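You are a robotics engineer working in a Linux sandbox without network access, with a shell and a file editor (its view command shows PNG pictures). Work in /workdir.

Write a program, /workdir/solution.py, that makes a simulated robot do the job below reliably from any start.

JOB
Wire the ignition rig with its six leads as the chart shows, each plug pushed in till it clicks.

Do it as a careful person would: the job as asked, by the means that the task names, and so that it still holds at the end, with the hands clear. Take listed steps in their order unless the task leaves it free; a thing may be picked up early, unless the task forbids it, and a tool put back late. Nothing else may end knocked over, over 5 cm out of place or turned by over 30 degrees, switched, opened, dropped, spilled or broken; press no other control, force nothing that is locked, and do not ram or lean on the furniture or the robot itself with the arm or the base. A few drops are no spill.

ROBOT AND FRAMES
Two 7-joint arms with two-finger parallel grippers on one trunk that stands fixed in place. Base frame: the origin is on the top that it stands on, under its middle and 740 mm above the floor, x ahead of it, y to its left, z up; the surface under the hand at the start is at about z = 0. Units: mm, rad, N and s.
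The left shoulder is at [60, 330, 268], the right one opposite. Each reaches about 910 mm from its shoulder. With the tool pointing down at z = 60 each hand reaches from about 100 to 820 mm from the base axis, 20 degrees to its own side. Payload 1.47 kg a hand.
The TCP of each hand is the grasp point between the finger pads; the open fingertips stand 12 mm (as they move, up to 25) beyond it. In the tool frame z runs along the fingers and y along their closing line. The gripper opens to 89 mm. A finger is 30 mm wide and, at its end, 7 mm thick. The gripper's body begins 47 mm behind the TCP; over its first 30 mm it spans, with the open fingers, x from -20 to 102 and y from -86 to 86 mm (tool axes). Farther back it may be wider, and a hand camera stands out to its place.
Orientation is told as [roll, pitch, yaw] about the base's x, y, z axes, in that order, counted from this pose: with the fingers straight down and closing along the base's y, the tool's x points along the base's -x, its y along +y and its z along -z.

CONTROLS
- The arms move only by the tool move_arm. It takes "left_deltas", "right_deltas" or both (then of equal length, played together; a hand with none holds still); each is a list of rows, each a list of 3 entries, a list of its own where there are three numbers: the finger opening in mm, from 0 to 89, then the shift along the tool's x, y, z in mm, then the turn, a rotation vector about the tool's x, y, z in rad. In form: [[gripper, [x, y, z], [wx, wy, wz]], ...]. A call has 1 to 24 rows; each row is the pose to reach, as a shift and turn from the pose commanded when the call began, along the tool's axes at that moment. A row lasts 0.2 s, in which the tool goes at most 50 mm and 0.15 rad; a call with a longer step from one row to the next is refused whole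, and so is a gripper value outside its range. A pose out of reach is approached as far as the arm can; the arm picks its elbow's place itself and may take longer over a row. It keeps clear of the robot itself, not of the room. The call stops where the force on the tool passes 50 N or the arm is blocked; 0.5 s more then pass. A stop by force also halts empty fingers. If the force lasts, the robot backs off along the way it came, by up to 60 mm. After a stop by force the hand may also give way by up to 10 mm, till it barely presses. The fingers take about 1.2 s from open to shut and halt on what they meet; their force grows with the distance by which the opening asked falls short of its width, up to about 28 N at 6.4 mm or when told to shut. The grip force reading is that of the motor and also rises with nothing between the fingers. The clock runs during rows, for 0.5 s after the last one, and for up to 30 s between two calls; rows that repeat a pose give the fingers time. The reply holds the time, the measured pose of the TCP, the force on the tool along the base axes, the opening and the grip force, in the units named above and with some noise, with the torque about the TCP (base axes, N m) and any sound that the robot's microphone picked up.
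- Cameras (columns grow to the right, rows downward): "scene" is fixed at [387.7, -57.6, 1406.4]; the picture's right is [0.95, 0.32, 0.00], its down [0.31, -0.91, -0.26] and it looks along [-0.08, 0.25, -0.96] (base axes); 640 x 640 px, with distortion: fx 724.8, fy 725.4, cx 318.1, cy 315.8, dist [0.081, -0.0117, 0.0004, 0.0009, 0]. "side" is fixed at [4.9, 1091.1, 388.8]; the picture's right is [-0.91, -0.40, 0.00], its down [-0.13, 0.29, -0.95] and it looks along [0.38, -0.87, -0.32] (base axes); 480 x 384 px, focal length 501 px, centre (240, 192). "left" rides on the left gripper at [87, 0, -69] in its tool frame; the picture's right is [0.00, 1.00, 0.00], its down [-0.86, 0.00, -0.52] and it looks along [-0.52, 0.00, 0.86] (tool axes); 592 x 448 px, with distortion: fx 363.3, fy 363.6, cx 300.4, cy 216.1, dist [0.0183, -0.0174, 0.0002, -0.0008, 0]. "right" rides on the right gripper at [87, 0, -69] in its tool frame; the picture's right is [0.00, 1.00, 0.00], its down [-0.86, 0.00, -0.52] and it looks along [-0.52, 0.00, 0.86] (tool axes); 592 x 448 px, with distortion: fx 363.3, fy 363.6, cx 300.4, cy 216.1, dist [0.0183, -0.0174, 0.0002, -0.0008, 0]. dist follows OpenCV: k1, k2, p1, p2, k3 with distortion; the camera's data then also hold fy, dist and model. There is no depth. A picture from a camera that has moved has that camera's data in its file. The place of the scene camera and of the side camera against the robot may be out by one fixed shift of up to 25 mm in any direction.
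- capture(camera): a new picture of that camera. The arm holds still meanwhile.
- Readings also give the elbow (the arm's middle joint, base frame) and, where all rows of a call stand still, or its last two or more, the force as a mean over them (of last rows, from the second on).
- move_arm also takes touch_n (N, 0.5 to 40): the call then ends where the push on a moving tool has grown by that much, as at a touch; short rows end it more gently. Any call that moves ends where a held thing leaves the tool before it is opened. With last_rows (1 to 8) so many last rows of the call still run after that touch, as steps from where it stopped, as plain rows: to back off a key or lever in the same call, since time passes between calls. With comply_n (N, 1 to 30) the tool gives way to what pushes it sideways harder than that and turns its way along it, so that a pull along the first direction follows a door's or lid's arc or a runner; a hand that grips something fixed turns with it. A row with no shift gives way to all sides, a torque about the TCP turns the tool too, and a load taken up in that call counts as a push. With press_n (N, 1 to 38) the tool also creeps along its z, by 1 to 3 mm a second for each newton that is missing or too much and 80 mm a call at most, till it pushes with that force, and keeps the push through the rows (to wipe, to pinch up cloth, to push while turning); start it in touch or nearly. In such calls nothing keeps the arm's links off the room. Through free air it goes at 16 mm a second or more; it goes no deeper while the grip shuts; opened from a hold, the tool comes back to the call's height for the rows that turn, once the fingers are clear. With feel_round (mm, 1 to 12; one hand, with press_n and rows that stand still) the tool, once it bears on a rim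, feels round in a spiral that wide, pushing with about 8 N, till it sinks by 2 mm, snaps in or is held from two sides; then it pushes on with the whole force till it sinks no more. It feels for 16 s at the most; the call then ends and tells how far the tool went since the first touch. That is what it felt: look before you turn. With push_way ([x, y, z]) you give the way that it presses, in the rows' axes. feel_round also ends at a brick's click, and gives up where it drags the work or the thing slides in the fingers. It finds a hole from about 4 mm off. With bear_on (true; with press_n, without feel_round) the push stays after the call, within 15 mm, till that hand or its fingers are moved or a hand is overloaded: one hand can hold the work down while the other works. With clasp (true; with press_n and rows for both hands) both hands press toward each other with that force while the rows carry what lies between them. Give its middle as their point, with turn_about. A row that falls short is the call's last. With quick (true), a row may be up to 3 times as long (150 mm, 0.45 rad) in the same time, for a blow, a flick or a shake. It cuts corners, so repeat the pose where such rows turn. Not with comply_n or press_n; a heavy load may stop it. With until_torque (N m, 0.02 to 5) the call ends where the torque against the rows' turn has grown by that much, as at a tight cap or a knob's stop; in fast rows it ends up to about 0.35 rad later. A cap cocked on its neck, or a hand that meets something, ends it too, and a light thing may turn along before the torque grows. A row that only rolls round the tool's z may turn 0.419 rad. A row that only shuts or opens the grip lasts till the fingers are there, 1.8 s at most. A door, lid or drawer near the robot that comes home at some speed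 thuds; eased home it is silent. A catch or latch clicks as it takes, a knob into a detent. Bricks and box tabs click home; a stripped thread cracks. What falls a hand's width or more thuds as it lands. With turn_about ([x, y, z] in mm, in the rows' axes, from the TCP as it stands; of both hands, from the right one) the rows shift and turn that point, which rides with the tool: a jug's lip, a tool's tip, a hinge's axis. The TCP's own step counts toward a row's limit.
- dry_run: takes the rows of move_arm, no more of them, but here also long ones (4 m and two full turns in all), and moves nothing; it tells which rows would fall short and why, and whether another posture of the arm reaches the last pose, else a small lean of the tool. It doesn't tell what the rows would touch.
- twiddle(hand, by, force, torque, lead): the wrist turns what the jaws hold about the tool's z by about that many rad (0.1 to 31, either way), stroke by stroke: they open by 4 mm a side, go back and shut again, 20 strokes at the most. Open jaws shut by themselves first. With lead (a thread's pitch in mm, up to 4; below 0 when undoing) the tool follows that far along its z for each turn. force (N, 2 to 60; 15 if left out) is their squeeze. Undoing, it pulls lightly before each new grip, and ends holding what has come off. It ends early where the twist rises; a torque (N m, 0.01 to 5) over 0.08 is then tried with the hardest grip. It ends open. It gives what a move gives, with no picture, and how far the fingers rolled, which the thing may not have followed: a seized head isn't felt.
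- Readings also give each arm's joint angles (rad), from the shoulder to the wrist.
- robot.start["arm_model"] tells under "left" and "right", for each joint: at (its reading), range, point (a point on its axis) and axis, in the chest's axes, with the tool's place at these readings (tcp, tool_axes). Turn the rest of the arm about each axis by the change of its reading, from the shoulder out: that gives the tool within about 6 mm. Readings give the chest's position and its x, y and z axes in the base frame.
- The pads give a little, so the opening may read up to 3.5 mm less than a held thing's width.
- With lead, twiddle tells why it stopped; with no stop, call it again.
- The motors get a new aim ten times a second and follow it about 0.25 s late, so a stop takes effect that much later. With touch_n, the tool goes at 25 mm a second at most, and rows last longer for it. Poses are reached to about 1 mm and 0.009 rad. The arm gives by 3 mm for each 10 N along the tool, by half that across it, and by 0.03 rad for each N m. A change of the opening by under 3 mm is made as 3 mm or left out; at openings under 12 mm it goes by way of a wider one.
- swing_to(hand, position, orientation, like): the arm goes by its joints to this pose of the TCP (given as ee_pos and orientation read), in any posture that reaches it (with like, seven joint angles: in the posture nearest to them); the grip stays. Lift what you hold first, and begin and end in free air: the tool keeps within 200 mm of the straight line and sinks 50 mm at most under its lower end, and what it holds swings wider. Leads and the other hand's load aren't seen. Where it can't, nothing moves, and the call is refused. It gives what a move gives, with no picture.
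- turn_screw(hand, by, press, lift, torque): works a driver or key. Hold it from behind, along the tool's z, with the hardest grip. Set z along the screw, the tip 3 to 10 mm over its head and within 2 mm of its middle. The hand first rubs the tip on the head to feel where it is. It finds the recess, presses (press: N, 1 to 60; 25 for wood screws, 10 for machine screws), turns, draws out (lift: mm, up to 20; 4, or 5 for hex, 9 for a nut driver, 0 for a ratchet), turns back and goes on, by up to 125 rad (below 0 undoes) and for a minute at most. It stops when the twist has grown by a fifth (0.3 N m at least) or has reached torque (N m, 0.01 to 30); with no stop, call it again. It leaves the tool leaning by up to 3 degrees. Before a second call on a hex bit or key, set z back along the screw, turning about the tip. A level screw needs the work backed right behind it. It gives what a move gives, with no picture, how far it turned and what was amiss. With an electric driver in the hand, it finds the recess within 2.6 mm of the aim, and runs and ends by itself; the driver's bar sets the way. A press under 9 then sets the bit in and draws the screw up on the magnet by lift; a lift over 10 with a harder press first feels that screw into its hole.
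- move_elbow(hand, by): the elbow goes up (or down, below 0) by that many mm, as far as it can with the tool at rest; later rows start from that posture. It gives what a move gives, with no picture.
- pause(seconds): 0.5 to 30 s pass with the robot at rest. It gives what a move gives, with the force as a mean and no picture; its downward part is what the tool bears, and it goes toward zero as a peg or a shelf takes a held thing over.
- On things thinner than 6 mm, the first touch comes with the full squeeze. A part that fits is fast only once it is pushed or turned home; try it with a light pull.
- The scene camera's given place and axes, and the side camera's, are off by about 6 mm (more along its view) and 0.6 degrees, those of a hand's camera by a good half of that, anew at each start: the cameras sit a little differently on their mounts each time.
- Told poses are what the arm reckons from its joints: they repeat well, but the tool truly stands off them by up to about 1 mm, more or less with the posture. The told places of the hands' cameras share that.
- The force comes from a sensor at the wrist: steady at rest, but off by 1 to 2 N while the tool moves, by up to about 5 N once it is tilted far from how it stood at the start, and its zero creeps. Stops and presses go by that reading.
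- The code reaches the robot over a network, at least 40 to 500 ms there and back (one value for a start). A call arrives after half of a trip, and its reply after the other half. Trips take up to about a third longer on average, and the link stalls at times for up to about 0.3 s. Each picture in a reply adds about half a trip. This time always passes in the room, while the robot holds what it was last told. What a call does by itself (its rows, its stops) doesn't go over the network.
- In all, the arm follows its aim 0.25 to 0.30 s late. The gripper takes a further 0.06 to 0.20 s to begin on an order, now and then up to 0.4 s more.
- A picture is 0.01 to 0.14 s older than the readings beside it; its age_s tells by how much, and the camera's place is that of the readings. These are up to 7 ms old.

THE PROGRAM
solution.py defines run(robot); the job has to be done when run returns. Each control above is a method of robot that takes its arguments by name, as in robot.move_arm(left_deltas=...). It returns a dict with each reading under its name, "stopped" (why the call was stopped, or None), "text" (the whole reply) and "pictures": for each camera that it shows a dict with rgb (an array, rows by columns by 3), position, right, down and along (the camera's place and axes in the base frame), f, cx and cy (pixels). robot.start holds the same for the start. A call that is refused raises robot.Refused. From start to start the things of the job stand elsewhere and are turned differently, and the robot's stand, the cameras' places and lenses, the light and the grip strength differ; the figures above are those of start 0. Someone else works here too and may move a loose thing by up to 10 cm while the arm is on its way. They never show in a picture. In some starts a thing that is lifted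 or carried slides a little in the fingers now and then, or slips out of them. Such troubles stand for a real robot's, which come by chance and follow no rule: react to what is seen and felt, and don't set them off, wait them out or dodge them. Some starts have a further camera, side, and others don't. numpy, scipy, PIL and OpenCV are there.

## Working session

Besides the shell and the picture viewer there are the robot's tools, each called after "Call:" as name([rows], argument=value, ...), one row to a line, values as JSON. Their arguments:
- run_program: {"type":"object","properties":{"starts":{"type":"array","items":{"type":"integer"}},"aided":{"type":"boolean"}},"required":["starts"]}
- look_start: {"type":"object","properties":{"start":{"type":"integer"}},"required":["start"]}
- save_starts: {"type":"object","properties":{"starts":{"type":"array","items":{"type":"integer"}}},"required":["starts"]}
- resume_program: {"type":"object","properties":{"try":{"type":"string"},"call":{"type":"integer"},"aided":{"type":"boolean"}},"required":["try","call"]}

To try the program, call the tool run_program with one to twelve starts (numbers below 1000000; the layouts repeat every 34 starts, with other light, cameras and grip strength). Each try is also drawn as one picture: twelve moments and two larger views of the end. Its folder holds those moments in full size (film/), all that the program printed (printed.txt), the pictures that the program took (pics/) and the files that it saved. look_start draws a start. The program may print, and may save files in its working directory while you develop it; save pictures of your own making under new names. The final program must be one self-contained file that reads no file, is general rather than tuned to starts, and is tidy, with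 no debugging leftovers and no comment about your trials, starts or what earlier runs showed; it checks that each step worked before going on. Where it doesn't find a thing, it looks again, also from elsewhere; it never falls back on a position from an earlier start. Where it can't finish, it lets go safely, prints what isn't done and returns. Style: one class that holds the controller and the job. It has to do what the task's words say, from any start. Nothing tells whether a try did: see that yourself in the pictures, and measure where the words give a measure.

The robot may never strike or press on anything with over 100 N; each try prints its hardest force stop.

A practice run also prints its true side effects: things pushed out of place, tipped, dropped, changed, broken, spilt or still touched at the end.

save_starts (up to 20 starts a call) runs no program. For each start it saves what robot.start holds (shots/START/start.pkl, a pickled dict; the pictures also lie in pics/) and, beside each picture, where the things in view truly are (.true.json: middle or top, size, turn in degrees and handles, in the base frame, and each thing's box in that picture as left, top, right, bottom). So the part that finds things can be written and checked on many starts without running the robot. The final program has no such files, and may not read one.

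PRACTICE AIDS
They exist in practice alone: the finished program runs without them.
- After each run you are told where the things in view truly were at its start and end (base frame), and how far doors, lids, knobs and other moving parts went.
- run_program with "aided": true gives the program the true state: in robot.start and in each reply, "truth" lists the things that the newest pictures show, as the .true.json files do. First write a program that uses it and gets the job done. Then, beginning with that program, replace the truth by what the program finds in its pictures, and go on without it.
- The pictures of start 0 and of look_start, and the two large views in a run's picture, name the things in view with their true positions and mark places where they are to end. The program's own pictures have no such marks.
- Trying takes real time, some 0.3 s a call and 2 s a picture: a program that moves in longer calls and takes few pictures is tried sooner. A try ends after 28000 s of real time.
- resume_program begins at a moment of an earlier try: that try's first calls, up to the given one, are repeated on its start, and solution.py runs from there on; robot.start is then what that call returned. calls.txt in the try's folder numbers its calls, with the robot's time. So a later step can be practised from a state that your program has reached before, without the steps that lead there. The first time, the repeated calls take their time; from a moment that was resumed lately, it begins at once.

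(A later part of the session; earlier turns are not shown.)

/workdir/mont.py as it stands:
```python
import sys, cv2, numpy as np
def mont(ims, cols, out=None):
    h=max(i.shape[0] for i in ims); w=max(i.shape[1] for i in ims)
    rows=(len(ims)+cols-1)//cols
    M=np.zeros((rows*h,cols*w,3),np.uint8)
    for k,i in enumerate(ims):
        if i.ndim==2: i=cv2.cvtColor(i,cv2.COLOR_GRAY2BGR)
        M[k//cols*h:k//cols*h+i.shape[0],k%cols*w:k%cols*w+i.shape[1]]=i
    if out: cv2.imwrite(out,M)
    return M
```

```bash
cd /workdir; grep -v "stop: \|cord\|plug \(orange\|red\|blue\)" runs/007_start31/printed.txt | cut -c1-200 | head -120
```

```text
   0.0 look left [ 0.  0. 40.] cost 1.8
   3.5    swing right [-0.63 -0.95  0.    2.15  0.    1.95 -1.5 ] off [ 0.02 -0.01 -0.01  0.   -0.01  0.    0.02] 
   5.5    swing left [ 0.26 -0.18  0.6   2.21 -0.34  1.6   2.48] off [-0.01  0.    0.01  0.   -0.   -0.   -0.  ] 
   9.2 rig [328.8  249.32   0.04   0.01] 63 {'left': array([ 0.85,  2.33,  2.59, -0.  ,  0.  , -0.01]), 'right': array([0., 0., 0., 0., 0., 0.])}
   9.2 True
   9.2 look left [240.  -0. 135.] cost 0.6
  16.2 chart 0.8360520198184805 [152.26  49.87   0.02   0.56] {'4': 'C', '2': 'A', '1': 'B', '3': 'D'}
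  16.2 [('orange', 'B', '1'), ('orange', 'A', '2'), ('orange', 'D', '3'), ('orange', 'C', '4'), ('red', 'battery', '3V'), ('blue', 'switch', 'SW')]
  16.2 look left [  0. 330.   0.] cost 0.5
  26.2 look left [  -0. -330.    0.] cost 0.5
  31.6    swing left [ 1.12 -0.16  0.32  2.28 -0.71  1.04  1.82] off [-0.03 -0.    0.03  0.    0.   -0.   -0.01] 
  36.3 plan left 35.0 0.0 0.8146498132034001
  42.7    swing left [-0.11 -0.13  0.01  2.01  0.15  1.22 -1.04] off [ 0.07  0.   -0.07  0.   -0.01 -0.    0.01] 
  45.5    swing left [-0.93  0.51 -0.06  1.82  0.52  1.67 -2.72] off [-0.01  0.    0.01 -0.   -0.   -0.    0.  ] 
  45.5 True
  50.7    seen 45 [-2.97 -0.   -0.34] [0.   0.19] support 0.92 2
  53.0    seen 14 [-0.16  0.    0.22] [-0.    0.05] support 0.92 3
  56.2    at plug [-0.04 -0.62  0.06] [0.3, 0.0, 0.0]
  57.7    width 13.1
  59.5    in hand [ 0.19  1.37 -0.05] [1.04 0.13] support 0.83 13.1
  59.5    truth [ 2.67  0.07 -0.01] 90 90.06136506799982
  68.5    in hand [ 0.3  -0.95 -0.15] [-4.99  0.04] support 0.72 13.1
  68.5    truth [ 2.33  0.05 -0.44] 0 0.264476644828176
  70.7    in hand [ 0.09 -1.04 -0.03] [-2.83 -0.06] support 0.64 13.1
  70.7    truth [1.11 0.2  0.31] 0 0.11415514446111628
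  74.0 try (1, 0) depth -1.0 [-0.4 -0.2  0.7] True 
  77.6 try (-1, 0) depth -0.8 [-0.1  0.1  0.2] True 
  81.2 try (0, 1) depth -1.0 [-0.2 -0.4  0.6] True 
  84.5 try (0, -1) depth -0.8 [-0.2  0.   0.4] True 
  88.3 try (2, 0) depth -0.5 [-0.1  0.2  0.7] True 
  91.9 try (-2, 0) depth -0.9 [ 0.2 -0.1  0.9] True 
  95.3 try (0, 2) depth -0.8 [-0.3 -0.3  0.7] True 
  99.2 try (0, -2) depth 0.0 [0.6 0.9 0.7] True 
 103.0 try (3, 0) depth -0.7 [0.2 0.4 0.8] True 
 106.7 try (-3, 0) depth -0.9 [-0.3  0.   0.6] True 
 110.2 try (0, 3) depth -1.0 [-0.3 -0.3  0.8] True 
 114.0 try (0, -3) depth 0.3 [0.1 0.4 0.5] True 
 115.0    in hand [ 0.43 -0.6   0.33] [-1.75  0.1 ] support 0.73 13.1
 117.2 push 14.0 front [-14.79  -0.11  -0.2 ] [-3.6  -0.43  0.68] 
 118.1 push 13.0 front [-14.79  -0.22  -0.12] [-7.3  -1.29  2.25] 
 119.1 push 12.0 front [-14.73  -0.17  -0.32] [-9.3  -0.9   2.67] 
 120.0 push 11.0 front [-14.68  -0.02  -0.71] [-12.6   -1.13   3.26] 
 120.9 push 10.0 front [-14.44   0.79  -1.04] [-14.3   -1.6    2.54] 
 121.9 push 9.0 front [-14.4    0.87  -1.23] [-15.    -0.02   3.2 ] 
 122.8 push 8.0 front [-14.24   1.3   -1.33] [-17.4   -0.52   3.18] 
 123.8 push 7.0 front [-13.62   1.96  -1.85] [-18.6    0.92   4.54] 
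 124.7 push 6.0 front [-12.72   2.66  -1.7 ] [-18.7    1.35   3.86] 
 125.7 push 5.0 front [-11.66   2.09  -1.62] [-19.8    1.     5.14] 
 126.7 push 4.0 front [-11.26   1.89  -1.57] [-20.4    0.89   5.34] 
 127.6 push 3.0 front [-9.48  1.04 -1.08] [-19.4    0.19   5.31] 
 128.7 push 2.0 front [-9.35  1.24 -0.87] [-22.     0.47   5.92] 
 129.6 push 1.0 front [-8.85  1.85 -1.14] [-22.5    0.39   5.52] 
 129.6    in hand [-5.87 -1.72  1.03] [-3.92  1.93] support 0.51 13.6
 129.6    truth [-3.72  0.5   0.36] 4 0.8311259378388812
 132.1 pull 1.0 front [-7.86  1.87 -1.01] [-22.1    2.36   6.1 ] 
 133.1 pull 2.0 front [-7.9   1.86 -0.95] [-19.    2.4   5.3] 
 134.0 pull 3.0 front [-7.9   1.86 -0.95] [-16.     1.22   4.75] 
 134.9 pull 4.0 front [-7.85  1.82 -0.86] [-13.     0.95   3.94] 
 135.9 pull 5.0 front [-7.89  1.81 -0.88] [-10.     0.89   2.94] 
 136.8 pull 6.0 front [-7.95  1.77 -0.78] [-6.8   0.93  1.84] 
 137.8 pull 7.0 front [-7.86  1.89 -0.66] [-3.8   0.96  1.14] 
 138.7 pull 8.0 front [-7.74  1.41 -0.38] [-1.    0.09  0.2 ] 
 139.7 pull 9.0 front [-8.84  1.1   0.01] [ 0.   -0.5  -0.02] 
 140.6 pull 10.0 front [-9.84  1.2   0.01] [ 0.   -0.3  -0.01] 
 141.6 pull 11.0 front [-10.54   1.3   -0.18] [ 0.1  -0.2   0.09] 
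 144.4 again [-7.91  0.24  0.09] [-0.4  0.7  1.8] 
 150.2 look left [-30. 230.  30.] cost 0.6
 152.7    swing left [-0.98  0.01 -0.07  1.94  0.32  1.78 -2.65] off [-0.01  0.    0.01  0.    0.   -0.   -0.  ] 
 158.4 plan left 35.0 80.0 1.20924078668509
 164.2    swing left [-1.66  0.35  0.48  2.11  0.21  1.6  -2.78] off [ 0.04 -0.01 -0.04 -0.    0.01  0.   -0.01] 
 164.2 True
 169.5    seen 45 [-1.01  0.    0.7 ] [ 0.   -0.07] support 0.89 2
 171.9    seen 14 [0.01 0.   0.05] [ 0.   -0.05] support 0.89 3
 175.3    at plug [-0.41 -0.09  0.56] [0.1, -0.4, 0.3]
 176.9    width 12.9
 178.6    in hand [-0.49  1.66 -0.08] [ 3.8  -0.04] support 0.83 12.9
 178.6    truth [ 2.18 -0.46  0.47] 90 89.88957272887146
 187.7    in hand [-0.61  0.7  -0.21] [-0.8   0.36] support 0.69 12.9
 187.7    truth [1.59 0.53 0.36] 1 0.264476644828176
 190.1    in hand [-0.37 -1.09  0.31] [-4.3   0.49] support 0.60 12.9
 190.1    truth [1.69 0.17 0.72] 1 0.1864294159140644
 193.4 try (1, 0) depth -0.8 [-0.2  0.5  0.4] True 
 196.9 try (-1, 0) depth -0.9 [ 0.5 -0.1  0.4] True 
 200.6 try (0, 1) depth -1.0 [0.2 0.  1. ] True 
 204.2 try (0, -1) depth 0.0 [ 0.1 -0.1  0.7] True 
 207.8 try (2, 0) depth -0.5 [ 0.3 -0.1  0.9] True 
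 211.5 try (-2, 0) depth -1.0 [0.3 0.4 0.4] True 
 215.1 try (0, 2) depth -1.0 [-0.2  0.1  0.4] True 
 218.9 try (0, -2) depth 0.2 [-0.1 -0.8  0.5] True 
 222.6 try (3, 0) depth -0.4 [-0.3  0.5  0.8] True 
 226.2 try (-3, 0) depth -0.9 [0.3 0.2 0.7] True 
 229.8 try (0, 3) depth -0.7 [ 0.1 -0.1  0.5] True 
 233.2 try (0, -3) depth -0.8 [-0.4 -0.5  0.3] True 
 234.2    in hand [-0.38  1.77 -0.17] [1.77 0.72] support 0.62 13.1
 236.4 push 9.0 front [-9.41 -0.44 -0.34] [ 0.   -0.03 -0.2 ] 
 237.4 push 8.0 front [-9.01 -0.06 -0.5 ] [-2.2   0.56 -0.9 ] 
 238.4 push 7.0 front [-8.05  0.35 -1.46] [-3.7   0.49 -2.52] 
 239.3 push 6.0 front [-7.85  0.14 -1.57] [-4.5   0.97 -2.09] 
 240.3 push 5.0 front [-7.35  0.14 -1.57] [-5.4   0.98 -1.99] 
 241.3 push 4.0 front [-6.15  0.11 -1.77] [-6.4   0.97 -1.48] 
 242.2 push 3.0 front [-5.77  0.17 -1.67] [-8.1   0.71 -1.23] 
 243.2 push 2.0 front [-5.57  0.27 -1.68] [-9.    0.51 -1.2 ] 
 244.1 push 1.0 front [-5.06  0.26 -1.58] [-12.     0.08  -0.72] 
 245.1 push 0.0 front [-4.61  0.27 -1.69] [-14.1   -0.23  -0.77] 
 246.0 push -1.0 front [-4.31  0.39 -1.61] [-14.8   -0.41  -0.64] 
 246.9 push -2.0 front [-1.42  0.78 -1.9 ] [-8.4   0.71 -0.63] snap
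 247.9 push -3.0 front [-0.42  0.86 -2.  ] [-9.9   0.33 -0.46] 
 248.9 push -4.0 front [-0.42  0.8  -1.84] [-11.2    1.03  -1.69] 
 249.8 push -5.0 front [-0.43  0.9  -2.01] [-14.5   -0.39   0.07] 
 250.8 push -6.0 front [-0.23  1.01 -2.  ] [-17.     0.44  -0.38] 
 251.7 push -7.0 front [ 0.17  1.52 -1.99] [-18.4    0.82  -0.54] 
 252.7 push -8.0 front [ 0.67  2.03 -1.97] [-18.8    0.51  -0.59] 
 252.7    in hand [-1.12  2.74  0.25] [-1.95  0.59] support 0.34 13.1
 252.7    truth [ 0.26  0.52 -0.33] 0 0.6665998736238731
 259.0 look left [-30. 230.  30.] cost 0.8
 262.0    swing left [-0.98  0.01 -0.07  1.94  0.32  1.78 -2.65] off [-0.07  0.    0.07 -0.01 -0.    0.    0.  ] 
```

```bash
cd /workdir; for s in 5 16; do grep  "plan\|seen\|in hand\|truth\|try\|at plug\|width\|swing\|again\|rig " runs/007_start$s/printed.txt | grep -v "stop: " | cut -c1-150; done
```

```text
   3.1    swing right [ 0.42 -0.16  0.11  1.75 -0.02  1.63 -2.13] off [ 0.05  0.01 -0.05 -0.01 -0.01  0.    0.  ] 
   5.1    swing right [ 0.34 -0.39  0.05  1.89 -0.03  1.74 -1.92] off [ 0.01  0.   -0.01 -0.   -0.    0.    0.  ] 
   7.4    swing right [ 0.   -0.95  0.    2.15  0.    1.95 -1.5 ] off [ 0.04  0.   -0.01 -0.   -0.01 -0.    0.03] 
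   9.5    swing left [ 0.34 -0.42 -0.5   2.48  0.52  1.18 -1.92] off [-0.    0.01  0.   -0.    0.    0.01 -0.  ] 
  12.8 rig [408.33 154.74  -0.68  -0.79] 69 {'left': array([ 0.13,  0.46,  0.61,  0.01, -0.  ,  0.  ]), 'right': array([0., 0., 0., 0., 0., 0.])}
  19.3    swing left [ 0.01 -0.48  0.68  2.02 -0.1   1.15  2.44] off [-0.02 -0.01  0.01  0.    0.02 -0.   -0.02] 
  26.8    swing left [-0.27 -0.34  0.64  2.53 -1.06  0.71  1.99] off [ 0.01  0.   -0.01 -0.   -0.   -0.    0.  ] 
  36.6    swing left [ 0.77 -0.3  -0.05  2.41  0.7   1.18 -1.96] off [ 0.  0. -0. -0.  0. -0. -0.] 
  40.0 plan left 35.0 -10.0 0.5030837067883491
  44.6    swing left [ 0.31  0.34  0.18  1.53  0.5   1.57 -1.75] off [-0. -0. -0.  0.  0.  0. -0.] 
  46.3    swing left [-0.4   1.03  0.04  0.95  0.61  1.88 -2.4 ] off [ 0.01 -0.01 -0.02  0.01  0.02  0.   -0.01] 
  51.0    seen 45 [-0.41  0.    2.17] [-0.   -0.13] support 0.93 2
  53.2    seen 14 [ 0.09 -0.    0.12] [0.   0.04] support 0.93 3
  56.2    at plug [-0.49 -0.17 -0.04] [-0.1, 0.1, 0.1]
  57.5    width 13.3
  58.9    in hand [-0.49  1.73  0.85] [ 0.32 -0.68] support 0.78 13.0
  58.9    truth [-0.61  0.34  0.16] 90 89.88957272887146
  67.6    in hand [-0.09  0.25  0.63] [-1.66 -0.38] support 0.72 13.0
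  67.6    truth [ 0.27 -1.26  0.77] 1 0.14228119061149744
  69.7    in hand [-0.06  0.5   0.68] [ 0.08 -0.56] support 0.61 13.0
  69.7    truth [-0.37 -0.63  1.  ] 1 0.24058331500987593
  73.0 try (1, 0) depth 0.5 [0.5 0.2 0.6] True 
  77.3 try (-1, 0) depth 3.8 [1.3 0.  1.1] True 
  81.0 try (0, 1) depth 0.5 [0.4 0.1 0. ] True 
  84.7 try (0, -1) depth 1.5 [0.5 0.  0.4] True 
  88.3 try (2, 0) depth 0.5 [-0.1 -0.2  0.4] True 
  92.3 try (-2, 0) depth 1.7 [ 0.2 -0.5  0.5] True 
  96.0 try (0, 2) depth 0.5 [0.2 0.1 0.8] True 
  99.7 try (0, -2) depth 0.9 [0.2 0.6 0.7] True 
 103.3 try (3, 0) depth 0.5 [-0.2  0.1  0.9] True 
 107.3 try (-3, 0) depth 1.7 [-0.9 -0.8 -0.1] True 
 111.0 try (0, 3) depth 0.5 [0.3 0.  0.2] True 
 114.7 try (0, -3) depth 0.6 [-0.1 -0.3  1.2] True 
 115.6    in hand [-0.5   0.64  0.75] [0.87 0.02] support 0.57 13.0
 136.8    in hand [-0.39  7.21  1.22] [8.13 0.36] support 0.49 13.3
 136.8    truth [-0.72 -1.26  0.73] 1 0.7199616526557676
 152.2 again [-0.06 -0.32 -0.21] [ 3.8 -0.2 -6.4] snap
 167.3 plan left 35.0 10.0 0.6216940572027958
 171.4    swing left [-0.51 -0.05  0.11  1.55  0.3   1.75 -1.74] off [ 0.08 -0.   -0.08 -0.   -0.   -0.    0.  ] 
 173.3    swing left [-0.84  0.74  0.49  1.53  0.02  1.84 -2.72] off [-0.01  0.    0.01 -0.   -0.   -0.   -0.  ] 
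 178.3    seen 45 [-0.26  0.    0.8 ] [-0.   -0.36] support 0.89 2
 180.4    seen 14 [-0.09  0.   -0.07] [0.   0.01] support 0.89 3
 183.4    at plug [-0.01 -0.08 -0.24] [-0.1, 0.3, -0.1]
 184.7    width 13.3
 186.2    in hand [-0.17  1.26  1.43] [2.67 0.33] support 0.66 13.3
 186.2    truth [-0.84 -0.24  0.44] 90 90.1186606745055
 194.8    in hand [-0.5   0.13  1.03] [-1.48  0.36] support 0.68 13.3
 194.8    truth [ 0.33 -0.67  0.28] 0 0.262533926025269
 197.1    in hand [-0.82  0.42  0.77] [0.63 0.22] support 0.56 13.3
 197.1    truth [-0.49 -0.83 -0.26] 0 0.29418861097887183
 200.2 try (1, 0) depth 1.3 [-0.1  0.   0.5] True 
 203.8 try (-1, 0) depth 0.8 [ 0.3 -0.9  0.5] True 
 207.7 try (0, 1) depth 1.1 [ 1.5 -1.7  1.3] True 
 211.5 try (0, -1) depth 1.8 [0.9 0.1 0.6] True 
 215.3 try (2, 0) depth 0.6 [0.4 0.2 0.5] True 
 219.0 try (-2, 0) depth 1.3 [ 0.2 -0.2  0.7] True 
 222.8 try (0, 2) depth 0.9 [ 0.6 -0.5  0.7] True 
 226.4 try (0, -2) depth 0.5 [-0.6 -0.4  0.2] True 
 230.0 try (3, 0) depth 0.7 [0.2 0.1 0.6] True 
 233.6 try (-3, 0) depth 1.0 [ 0.2 -0.1  0.5] True 
 237.4 try (0, 3) depth 1.4 [ 1.  -0.3  0.2] True 
 241.0 try (0, -3) depth 0.9 [ 0.  -0.3  0.1] True 
 241.8    in hand [-0.83  0.02  1.13] [-0.57  0.33] support 0.51 13.0
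 258.6    in hand [-0.96  3.33  0.89] [-3.77  0.42] support 0.47 13.3
 258.6    truth [-0.88 -1.12  0.36] 2 0.5233832981124895
 266.9    swing left [-0.44 -0.34 -0.02  2.39  0.75  0.99 -1.64] off [ 0.02  0.   -0.02 -0.   -0.    0.    0.  ] 
   3.2    swing left [ 0.3  -0.19  0.16  1.9  -0.03  1.51 -2.14] off [ 0.05  0.   -0.04 -0.   -0.01 -0.    0.  ] 
   5.7    swing left [-0.16 -0.95  0.    2.15  0.    1.95 -1.5 ] off [ 0. -0. -0.  0.  0.  0. -0.] 
   7.9    swing right [ 0.43 -0.41 -0.47  2.49  0.56  1.1  -1.86] off [-0.    0.    0.   -0.    0.    0.01 -0.  ] 
  11.0 rig [ 409.51 -155.42   -0.98    0.79] 67 {'left': array([0., 0., 0., 0., 0., 0.]), 'right': array([-0.03, -0.59, -0.28,  0.  ,  0.01,  0.01])}
  14.6    swing right [ 2.01 -0.8  -1.27  1.61 -0.32  1.5  -2.6 ] off [ 0.   -0.   -0.   -0.   -0.    0.01 -0.  ] 
  21.7    swing right [ 1.18 -0.32 -0.43  2.41  0.59  1.11 -1.87] off [-0.03  0.01  0.02 -0.    0.01  0.01 -0.  ] 
  30.5    swing right [-0.19 -0.05 -0.53  2.28  1.07  1.09 -2.16] off [ 0.03 -0.   -0.03  0.   -0.   -0.01  0.01] 
  35.2 plan right -55.0 -10.0 1.5168664692869058
  41.0    swing right [ 1.38  0.19  0.05  2.08 -0.59  1.19 -0.8 ] off [-0.05 -0.    0.05  0.   -0.01  0.    0.01] 
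  41.9    swing right [ 1.38  0.25  0.07  2.07 -0.62  1.18 -0.8 ] off [-0.04  0.    0.04 -0.   -0.01  0.01  0.01] 
  47.5    seen 45 [ 1.56  0.   -0.15] [-0.    0.26] support 0.87 2
  49.6    seen 14 [ 0.19  0.01 -0.07] [-0.    0.08] support 0.87 3
  52.4    at plug [-0.13 -0.28  0.05] [-0.3, 0.1, 0.8]
  53.9    width 13.2
  55.6    in hand [ 1.26  0.17 -0.4 ] [ 1.   -0.16] support 0.82 13.2
  55.6    truth [-1.89  0.06 -0.26] 90 90.12236660144329
  64.0    in hand [ 2.75 -0.16 -0.03] [ 1.65 -0.02] support 0.68 13.2
  64.0    truth [-1.2   0.33 -0.22] 1 0.2459782835187567
  65.9    in hand [ 2.83 -0.52  0.14] [1.68 0.02] support 0.72 13.2
  65.9    truth [-1.5  -0.18  0.1 ] 1 0.2459782835187567
  69.3 try (1, 0) depth 2.6 [ 0.1 -0.3 -0.2] True 
  73.2 try (-1, 0) depth 2.4 [0.  0.1 0.1] True 
  77.0 try (0, 1) depth 2.1 [0.7 0.5 0.1] True 
  81.1 try (0, -1) depth 3.4 [-0.1  0.2  0. ] True 
  85.2 try (2, 0) depth 4.2 [-0.4  0.5  1.5] True 
  89.1 try (-2, 0) depth 1.9 [ 0.6 -0.3  0. ] True 
  92.6 try (0, 2) depth 1.2 [-0.2  0.3  0.8] True 
  96.4 try (0, -2) depth 2.3 [-0.1 -0.2  0.7] True 
 100.0 try (3, 0) depth 1.3 [ 0.1 -0.1  0.9] True 
 103.7 try (-3, 0) depth 1.1 [0.  0.  0.8] True 
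 107.4 try (0, 3) depth 1.5 [0.3 0.2 0.8] True 
 111.2 try (0, -3) depth 1.2 [ 0.2 -0.1  0.9] True 
 112.0    in hand [ 2.72 -0.37 -0.4 ] [ 1.86 -0.05] support 0.70 12.8
 132.1    in hand [ 2.67 -0.03 -0.15] [2.45 0.31] support 0.58 12.8
 132.1    truth [-1.86 -0.31  0.06] 0 0.697208198028857
 146.7 again [ 1.08  0.12 -0.5 ] [-0.9 -4.1 16.2] snap
 159.0 plan right -55.0 10.0 4.629140842660508
 163.4    swing right [ 1.3  -0.3  -0.39  2.19  0.17  1.35 -1.87] off [-0.04  0.    0.03 -0.    0.01 -0.   -0.01] 
 163.4    swing refused: it found no way there; nothing moved
 174.8    seen 45 [1.12 0.   0.03] [-0.    0.04] support 0.85 2
 176.8    seen 14 [-0.01  0.    0.18] [0.   0.04] support 0.87 3
 179.6    at plug [ 5.81 -4.32 16.05] [-0.3, 0.1, 1.1]
```

```bash
cd /workdir; tail -5 runs/007_start16/printed.txt | cut -c1-300; grep "push\|pull" runs/007_start5/printed.txt | head -34 | cut -c1-100; for s in 16 5 31; do ls runs/007_start$s/pics | grep png | tail -8 | tr '\n' ' '; echo; done
```

```text
 163.4    swing refused: it found no way there; nothing moved
 163.4 False
 174.8    seen 45 [1.12 0.   0.03] [-0.    0.04] support 0.85 2
 176.8    seen 14 [-0.01  0.    0.18] [0.   0.04] support 0.87 3
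 179.6    at plug [ 5.81 -4.32 16.05] [-0.3, 0.1, 1.1]
 117.6 push 14.0 front [-14.55  -0.11  -0.18] [-0.1   0.14  0.03] 
 118.5 push 13.0 front [-13.35   0.08  -0.07] [-0.3   0.08 -0.06] 
 119.3 push 12.0 front [-12.56  -0.58  -0.24] [-2.1  -1.11  0.51] 
 120.2 push 11.0 front [-12.46  -0.63  -0.15] [-2.6  -1.59 -1.82] 
 121.1 push 10.0 front [-12.5   -0.61  -0.17] [-4.5  -1.51 -1.52] 
 122.0 push 9.0 front [-11.1   -1.08  -0.29] [-4.1  -2.09 -1.48] 
 122.8 push 8.0 front [-10.34  -1.12  -0.49] [-4.4  -2.98 -1.37] 
 123.7 push 7.0 front [-9.08 -1.18 -0.35] [-5.4  -2.78 -1.26] 
 124.6 push 6.0 front [-8.78 -1.3  -0.52] [-6.5  -2.5  -0.84] 
 125.4 push 5.0 front [-6.74 -1.01 -0.27] [-2.8  -3.14 -1.62] 
 126.3 push 4.0 front [-6.34 -1.01 -0.27] [-4.1  -2.86 -0.84] 
 127.2 push 3.0 front [-5.48 -1.02 -0.54] [-5.8  -2.66 -0.01] 
 128.1 push 2.0 front [-5.28 -1.02 -0.54] [-6.9  -2.41  0.54] 
 128.9 push 1.0 front [-4.9  -0.77 -0.41] [-8.2  -2.35  0.99] 
 129.8 push 0.0 front [-4.45 -0.81 -0.51] [-10.3   -1.96   1.93] 
 130.7 push -1.0 front [-4.65 -0.73 -0.56] [-11.1   -1.87   1.87] 
 131.5 push -2.0 front [-4.19 -0.71 -0.62] [-12.8   -1.62   2.78] 
 132.4 push -3.0 front [-3.69 -0.74 -0.82] [-14.2   -1.53   3.45] 
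 133.3 push -4.0 front [-3.49 -0.85 -1.01] [-15.3   -0.09   3.44] 
 134.2 push -5.0 front [ 0.42 -1.05 -1.08] [-10.4   -1.49   1.37] snap
 135.0 push -6.0 front [ 0.4  -1.08 -1.02] [-12.1   -1.98   2.43] 
 135.9 push -7.0 front [ 0.35 -1.06 -1.06] [-14.4   -1.62   3.14] 
 136.8 push -8.0 front [ 0.45 -0.98 -1.13] [-16.6   -1.19   4.31] 
 138.9 pull 1.0 front [ 0.37 -0.77 -0.8 ] [ 3.3  -3.91 -4.36] 
 139.8 pull 2.0 front [ 0.31 -0.26 -0.4 ] [ 5.5  -3.92 -5.08] 
 140.7 pull 3.0 front [ 0.15 -0.02 -0.24] [ 6.7  -4.2  -5.85] 
 141.6 pull 4.0 front [ 0.19  0.1  -0.11] [ 7.3  -4.23 -6.07] 
 142.4 pull 5.0 front [ 0.03  0.16 -0.08] [ 8.7  -3.86 -5.36] 
 143.3 pull 6.0 front [-0.97 -0.23  0.07] [ 8.7  -3.7  -5.47] 
 144.2 pull 7.0 front [-2.27  0.13  0.03] [ 8.4  -3.67 -5.61] 
 145.1 pull 8.0 front [-3.09  0.05 -0.04] [ 8.6  -3.72 -5.33] 
 145.9 pull 9.0 front [-6.85  0.2   0.15] [ 2.7  -1.52 -3.32] 
 146.8 pull 10.0 front [-7.95  0.2   0.15] [ 2.5  -1.79 -3.01] 
 147.7 pull 11.0 front [-10.79   0.22   0.14] [-0.6  -0.37 -1.44] pop
130_right.png 131_right.png 153_right.png 155_right.png 157_right.png 162_right.png 165_right.png 167_right.png 
183_left.png 184_left.png 225_left.png 246_left.png 247_left.png 254_left.png 256_left.png 258_left.png 
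169_left.png 170_left.png 211_left.png 232_left.png 233_left.png 240_left.png 242_left.png 244_left.png 
```

```bash
cd /workdir; python - <<'E'
import cv2,glob
from mont import mont
g=lambda s:sorted(glob.glob(f'runs/007_start{s}/pics/*.png'))
a,b,c=g(16),g(5),g(31)
mont([cv2.imread(f) for f in (a[-5],a[-1],b[-2],c[-2],c[-4],b[-4])],3,'v/a.png')
E
```

```text
(no output)
```

View /workdir/v/a.png

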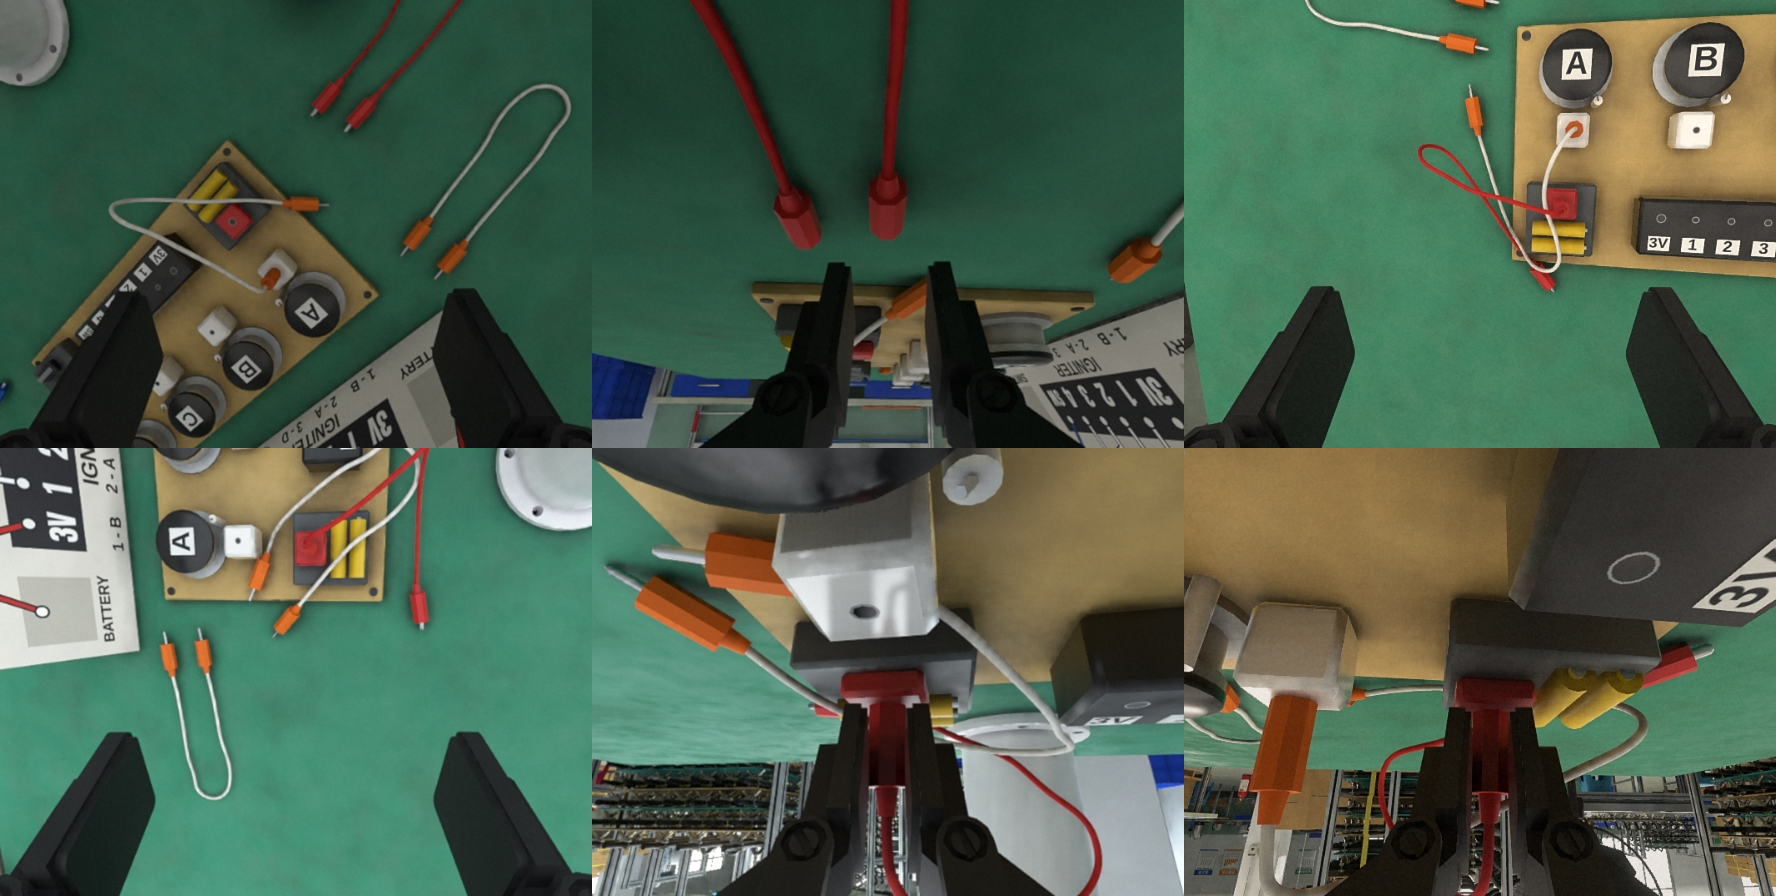

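```bash
cd /workdir; ls; wc -l src/*; cat build.py; cat exp.py
```

```text
ba0.py
base.py
build.py
camu.py
dev.py
exp.py
kin.py
mont.py
pics
rigs.pkl
runs
shots
solution.py
src
start0
t_ch.py
t_ch2.py
t_col.py
t_cord.py
t_dim.py
t_f.py
t_fit.py
t_ik.py
t_mast.py
t_park.py
t_plan.py
t_plug.py
t_rig.py
v
   67 src/p0_head.py
  116 src/p1_core.py
  119 src/p2a_rig.py
   91 src/p2b_chart.py
  230 src/p3_plugs.py
   61 src/p4_cords.py
  257 src/p5_arms.py
  117 src/p6_look.py
  156 src/p7_plan.py
   42 src/p8_hand.py
   22 src/p9_job.py
 1278 total
import glob,sys,re
s=''.join(open(f).read() for f in sorted(glob.glob('/workdir/src/p*.py')))
if len(sys.argv)>1 and sys.argv[1]!='final': s+=open(sys.argv[1]).read()
else: s+=open('/workdir/src/run.py').read()
if 'final' in sys.argv: s=''.join(l for l in s.splitlines(True) if '#DBG' not in l)
open('/workdir/solution.py','w').write(s); compile(s,'s','exec'); print(len(s.splitlines()),'lines')

def run(robot):
    w=Wiring(robot); w.note(w.find_rig()); w.note(w.wires())
    w.survey(w.from_rig([0,330,0])); w.survey(w.from_rig([0,-330,0]))
    def F(h): return np.array(w.state[h+'_wrist_force'])
    def truth(h,hold,colour):
        r=robot.capture(camera=h); f,fr=w.plug_in_hand(h,hold); c=f+fr[:,0]*(PIN_LENGTH[colour]-BOOT_END)/2
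        T=[t for t in r.get('truth',[]) if 'plug' in t['name']]
        if T: t=min(T,key=lambda t:np.linalg.norm(t['centre']-c)); w.note('   truth',(t['centre']-c)@fr,t.get('tilt'),np.degrees(np.arccos(-fr[2,0])))
    for colour,so in (('orange','A'),('red','battery')):
        P=sorted([x for p in w.loose if p.colour==colour and w.to_rig(p.front)[1]>0 for x in w.plans(p,so)],key=lambda x:x.cost); plan=P[0]; h=plan.hand
        w.note('plan',h,np.degrees(plan.hold.slant),np.degrees(plan.twist),plan.cost)
        w.use(h)
        if not w.calibrated(h): w.calibrate([h])
        w.note(w.travel(h,plan.q,w.approach(plan.hold,100)))
        hold=w.close_on(plan)
        if hold is None: w.grip(h,25); w.shift(h,UP*150); continue
        pos,tools=w.carry(hold,so,plan.twist,24)
        w.move(h,w.approach(hold,40),step=10); w.see_hold(h,hold,colour); truth(h,hold,colour)
        w.move(h,(pos[0],tools[0]),step=15); w.play(h,list(zip(pos,tools))); w.see_hold(h,hold,colour); truth(h,hold,colour)
        fr=w.tipped(hold.frame,plan.twist,1.0); M=w.mouth(so); pin=PIN_LENGTH[colour]
        def at(off,z): return w.hand_at(hold,M+fr[:,1]*off[0]+fr[:,2]*off[1]+UP*z,fr)
        w.move(h,at((0,0),pin+5),step=15); w.see_hold(h,hold,colour); truth(h,hold,colour)
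        for off in ((1,0),(-1,0),(0,1),(0,-1),(2,0),(-2,0),(0,2),(0,-2),(3,0),(-3,0),(0,3),(0,-3)):
            w.move(h,at(off,pin+3)); f0=F(h)
            st=w.move(h,at(off,pin-5),step=1,touch_n=3)
            w.note('try',off,'depth %.1f'%(pin-(w.plug_in_hand(h,hold)[0]-M)[2]),F(h)-f0,bool(st),w.heard)
            w.move(h,at(off,pin+3))
        w.see_hold(h,hold,colour)
        w.move(h,at((0,0),pin+2)); f0=F(h)
        for z in np.arange(pin,-9,-1.):
            w.move(h,at((0,0),z)); f=F(h)-f0
            w.note('push',z,'front',(w.plug_in_hand(h,hold)[0]-M)@fr,f@fr,w.heard)
            if f[2]>22: break
        w.see_hold(h,hold,colour); truth(h,hold,colour)
        w.move(h,at((0,0),0))
        if colour=='orange':
            for z in np.arange(1,12,1.):
                w.move(h,at((0,0),z)); f=F(h)-f0
                w.note('pull',z,'front',(w.plug_in_hand(h,hold)[0]-M)@fr,f@fr,w.heard)
            w.move(h,at((0,0),-8),step=1,touch_n=20); w.note('again',(w.plug_in_hand(h,hold)[0]-M)@fr,F(h)-f0,w.heard); w.move(h,at((0,0),0))
        w.grip(h,LEAVE_OPEN); pos,tools=w.visit(hold,so,plan.twist); w.move(h,*list(zip(pos,tools))[4:],step=10)
        w.seated[so]=Item(colour=colour,front=M,axis=-UP); w.loose=[p for p in w.loose if p is not plan.plug]
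        w.survey(w.from_rig([-30,230,30]))
```

```bash
cd /workdir; cat src/p0_head.py src/p1_core.py
```

```text
"""Wires the ignition rig as its chart shows.

Lengths are in mm, angles in rad, forces in N. The rig's frame has X toward the
chart, Y toward the battery and z up from the table.
"""
import itertools
from types import SimpleNamespace as Item

import cv2
import numpy as np
from scipy.optimize import least_squares
from scipy.spatial.transform import Rotation

HANDS = ("left", "right")
UP = np.array([0.0, 0.0, 1.0])
TOOL_AT_REST = np.diag([-1.0, 1.0, -1.0])
CAMERA_IN_TOOL = np.array([87.0, 0.0, -69.0])
CAMERA_AXES = Rotation.from_matrix([[0, 1, 0], [-0.856, 0, -0.518], [-0.518, 0, 0.856]]).as_matrix()
FINGER_END, FINGER_HALF = 25.2, 15.0
WIDE_OPEN, TAKE_OPEN, LEAVE_OPEN = 89.0, 25.0, 19.0

# The hand as boxes in the tool's frame: x from and to, half width in y, z from and to,
# whether it widens with the fingers, and the gap that it should keep from things.
HAND_BOXES = np.array([
    (-15, 15, 7, 8, FINGER_END, 1, 0.7), (-15, 15, 12, -14, 8, 1, 1.5), (-15, 15, 18, -25, -14, 1, 2.5),
    (-18, 18, 48, -48, -25, 1, 4), (-21, 28, 56, -80, -48, 0, 5), (-38, 38, 54, -185, -80, 0, 5),
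    (-55, -31, 17, -118, -83, 0, 5), (71, 108, 15, -99, -66, 0, 5), (37, 88, 15, -126, -92, 0, 5)])
# The same more coarsely, as balls: x, y, z, radius, and which way it goes as the fingers open.
HAND_BALLS = np.array(
    [(x, 4 * s, 15, 12, s) for x in (-7, 7) for s in (-1, 1)]
    + [(0, y * s, z, r, s) for y, z, r in ((5, -6, 17), (24, -35, 26)) for s in (-1, 1)]
    + [(2, y * s, z, r, 0) for y, z, r in ((28, -68, 33), (18, -108, 45)) for s in (-1, 1)]
    + [(0, 0, -152, 52, 0), (-43, 0, -100, 26, 0), (90, 0, -83, 25, 0), (55, 0, -110, 22, 0)])
# The mast between the arms, as rods: two ends and a radius.
MAST = (((0, 0, 0), (0, 0, 50), 55), ((-100, 0, 105), (52, 0, 105), 36), ((0, 0, 115), (-270, 0, 1100), 26))
FOLDED = np.array([0.0, -0.55, 0.0, 1.85, 0.0, 1.8, 0.0])
PARKED = np.array([0.0, -0.95, 0.0, 2.15, 0.0, 1.95, 0.0])

# The rig: sockets (X, Y), all with their mouths at one height.
MOUTH_Z = 41.0
SOCKETS = {
    "A": (19, 150), "B": (19, 50), "C": (19, -50), "D": (19, -150),
    "3V": (-57, 70), "1": (-57, 42), "2": (-57, 14), "3": (-57, -14),
    "4": (-57, -42), "SW": (-57, -70),
    "battery": (-48, 157.5), "switch": (-48, -157.5),
}
CYLINDER_X, CYLINDER_Z = 73.0, 44.0
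LABEL_X = -80.0
SCREW = (106.0, 196.0, 11.0)
BOARD = (114.0, 204.0)
# The bench's uprights and header board stand behind this X.
BACK_X = 345.0

# The chart: places on its sheet, to the right of its middle and up from its foot.
CHART_SIZE = (420.0, 300.0)
CHART_STRIP = {"1": -51.0, "2": -17.0, "3": 17.0, "4": 51.0}
CHART_POSTS = {"A": -141.0, "B": -47.0, "C": 47.0, "D": 141.0}

# A plug, along its axis from the front face of its body toward the pin.
PLUG_RADIUS, BODY_LENGTH, BOOT_END = 6.5, 28.0, 36.8
PIN_LENGTH = {"orange": 14.0, "red": 9.0, "blue": 9.0}
CORD_LENGTH = 338.0
CARRY_Z = 120.0
# Angles in degrees at which the fingers may lie to a plug, and how little each is liked.
SLANTS = {35: 0, 45: 0.3, 55: 0.8, -45: 1.0, -55: 1.0, -65: 1.3, -75: 2.0}


class Wiring:
    """The two arms, what their cameras have found, and the job itself."""

    def __init__(self, robot):
        self.robot = robot
        self.state = robot.start
        self.mount = {name: np.zeros(6) for name in HANDS}
        self.models = {hand: self.arm_model(hand) for hand in HANDS}
        self.aim = {hand: self.pose(hand) for hand in HANDS}
        self.opening = dict.fromkeys(HANDS, WIDE_OPEN)
        self.parked = {}
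        self.rig = self.chart = self.active = None
        self.rig_views, self.heard = [], ""
        self.loose, self.seated, self.cords = [], {}, []

    def note(self, *words):  #DBG
        with np.printoptions(precision=2, suppress=True, linewidth=250): print("%6.1f" % self.state["time"], *words, flush=True)  #DBG
  #DBG
    # ------------------------------------------------------------ geometry

    @staticmethod
    def unit(v):
        v = np.asarray(v, float)
        return v / np.maximum(np.linalg.norm(v, axis=-1, keepdims=True), 1e-9)

    @staticmethod
    def turn(rotvec):
        rotvec = np.asarray(rotvec, float)
        return Rotation.from_rotvec(rotvec.reshape(-1, 3)).as_matrix().reshape(rotvec.shape + (3,))

    @staticmethod
    def heading(angle):
        return np.stack([np.cos(angle), np.sin(angle), np.zeros_like(angle)], -1)

    @staticmethod
    def rod_gap(points, first, second, radius):
        span, offset = np.subtract(second, first), points - first
        return np.linalg.norm(offset - np.clip(offset @ span / (span @ span), 0, 1)[..., None] * span, axis=-1) - radius

    @staticmethod
    def box_gap(points, low, high):
        beyond = np.maximum(low - points, points - high)
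        return np.linalg.norm(np.maximum(beyond, 0), axis=-1) + np.minimum(beyond.max(-1), 0)

    def from_rig(self, points, rig=None):
        rig = self.rig if rig is None else rig
        return np.asarray(points, float) @ self.turn(UP * rig[3]).T + rig[:3]

    def to_rig(self, points):
        return (np.asarray(points, float) - self.rig[:3]) @ self.turn(UP * self.rig[3])

    def mouth(self, socket):
        return self.from_rig([*SOCKETS[socket], MOUTH_Z])

    # ------------------------------------------------------------- cameras

    def make_view(self, name, picture):
        u, _, vt = np.linalg.svd(np.array([picture[k] for k in ("right", "down", "along")], float))
        return Item(name=name, rgb=np.asarray(picture["rgb"], np.float32), told_axes=u @ vt,
                    told_eye=np.array(picture["position"], float),
                    focal=np.array([picture["f"], picture.get("fy", picture["f"])], float),
                    centre=np.array([picture["cx"], picture["cy"]], float),
                    dist=np.array(picture.get("dist", np.zeros(5)), float), maps={})

    def placed(self, view, mount=None):
        """The camera's true place and axes (as rows), with its mount's error taken out."""
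        mount = self.mount.get(view.name, np.zeros(6)) if mount is None else mount
        return view.told_eye + mount[:3] @ view.told_axes, self.turn(mount[3:]).T @ view.told_axes

    def project(self, view, points, mount=None):
        eye, axes = self.placed(view, mount)
        p = (np.asarray(points, float) - eye) @ axes.T
        depth = np.maximum(p[..., 2], 1.0)
        x, y = np.clip(p[..., 0] / depth, -1.5, 1.5), np.clip(p[..., 1] / depth, -1.5, 1.5)
        k1, k2, p1, p2, k3 = view.dist
        r2 = x * x + y * y
        radial = 1 + r2 * (k1 + r2 * (k2 + r2 * k3))
        return np.stack([x * radial + 2 * p1 * x * y + p2 * (r2 + 2 * x * x),
                         y * radial + p1 * (r2 + 2 * y * y) + 2 * p2 * x * y], -1) * view.focal + view.centre

    def rays(self, view, pixels):
        k = np.array([[view.focal[0], 0, view.centre[0]], [0, view.focal[1], view.centre[1]], [0, 0, 1]])
        flat = cv2.undistortPoints(np.asarray(pixels, float).reshape(-1, 1, 2), k, view.dist).reshape(-1, 2)
        return self.unit(np.c_[flat, np.ones(len(flat))] @ self.placed(view)[1])

    @staticmethod
    def sample(image, pixels, outside=0.0):
        """The image's values at these pixels, interpolated."""
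        h, w = image.shape[:2]
        u, v = pixels[..., 0], pixels[..., 1]
        inside = (u >= 0) & (u < w - 1) & (v >= 0) & (v < h - 1)
        u, v = np.where(inside, u, 0), np.where(inside, v, 0)
        i, j = v.astype(np.intp), u.astype(np.intp)
        a, b = u - j, v - i
        if image.ndim == 3:
            a, b, inside = a[..., None], b[..., None], inside[..., None]
        value = ((image[i, j] * (1 - a) + image[i, j + 1] * a) * (1 - b)
                 + (image[i + 1, j] * (1 - a) + image[i + 1, j + 1] * a) * b)
        return np.where(inside, value, outside)

    @staticmethod
    def lattice(origin, first, second, half_first, half_second, step):
        """A grid of points on a plane; rows run along first, columns along second."""
        i = np.arange(-round(half_first / step), round(half_first / step) + 1) * step
        j = np.arange(-round(half_second / step), round(half_second / step) + 1) * step
        return np.asarray(origin) + i[:, None, None] * np.asarray(first) + j[None, :, None] * np.asarray(second)

    @staticmethod
    def peak(scores):
        """The highest score and its place (row, column) from the middle, to a part of a cell."""
        i, j = np.unravel_index(np.argmax(scores), scores.shape)
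        if not (0 < i < scores.shape[0] - 1 and 0 < j < scores.shape[1] - 1):
            return 0.0, np.zeros(2)
        parts = [0.5 * (a - c) / min(a - 2 * b + c, -1e-9) for a, b, c in (scores[i - 1:i + 2, j], scores[i, j - 1:j + 2])]
        return scores[i, j], np.array([i, j]) + parts - (np.array(scores.shape) - 1) / 2
```

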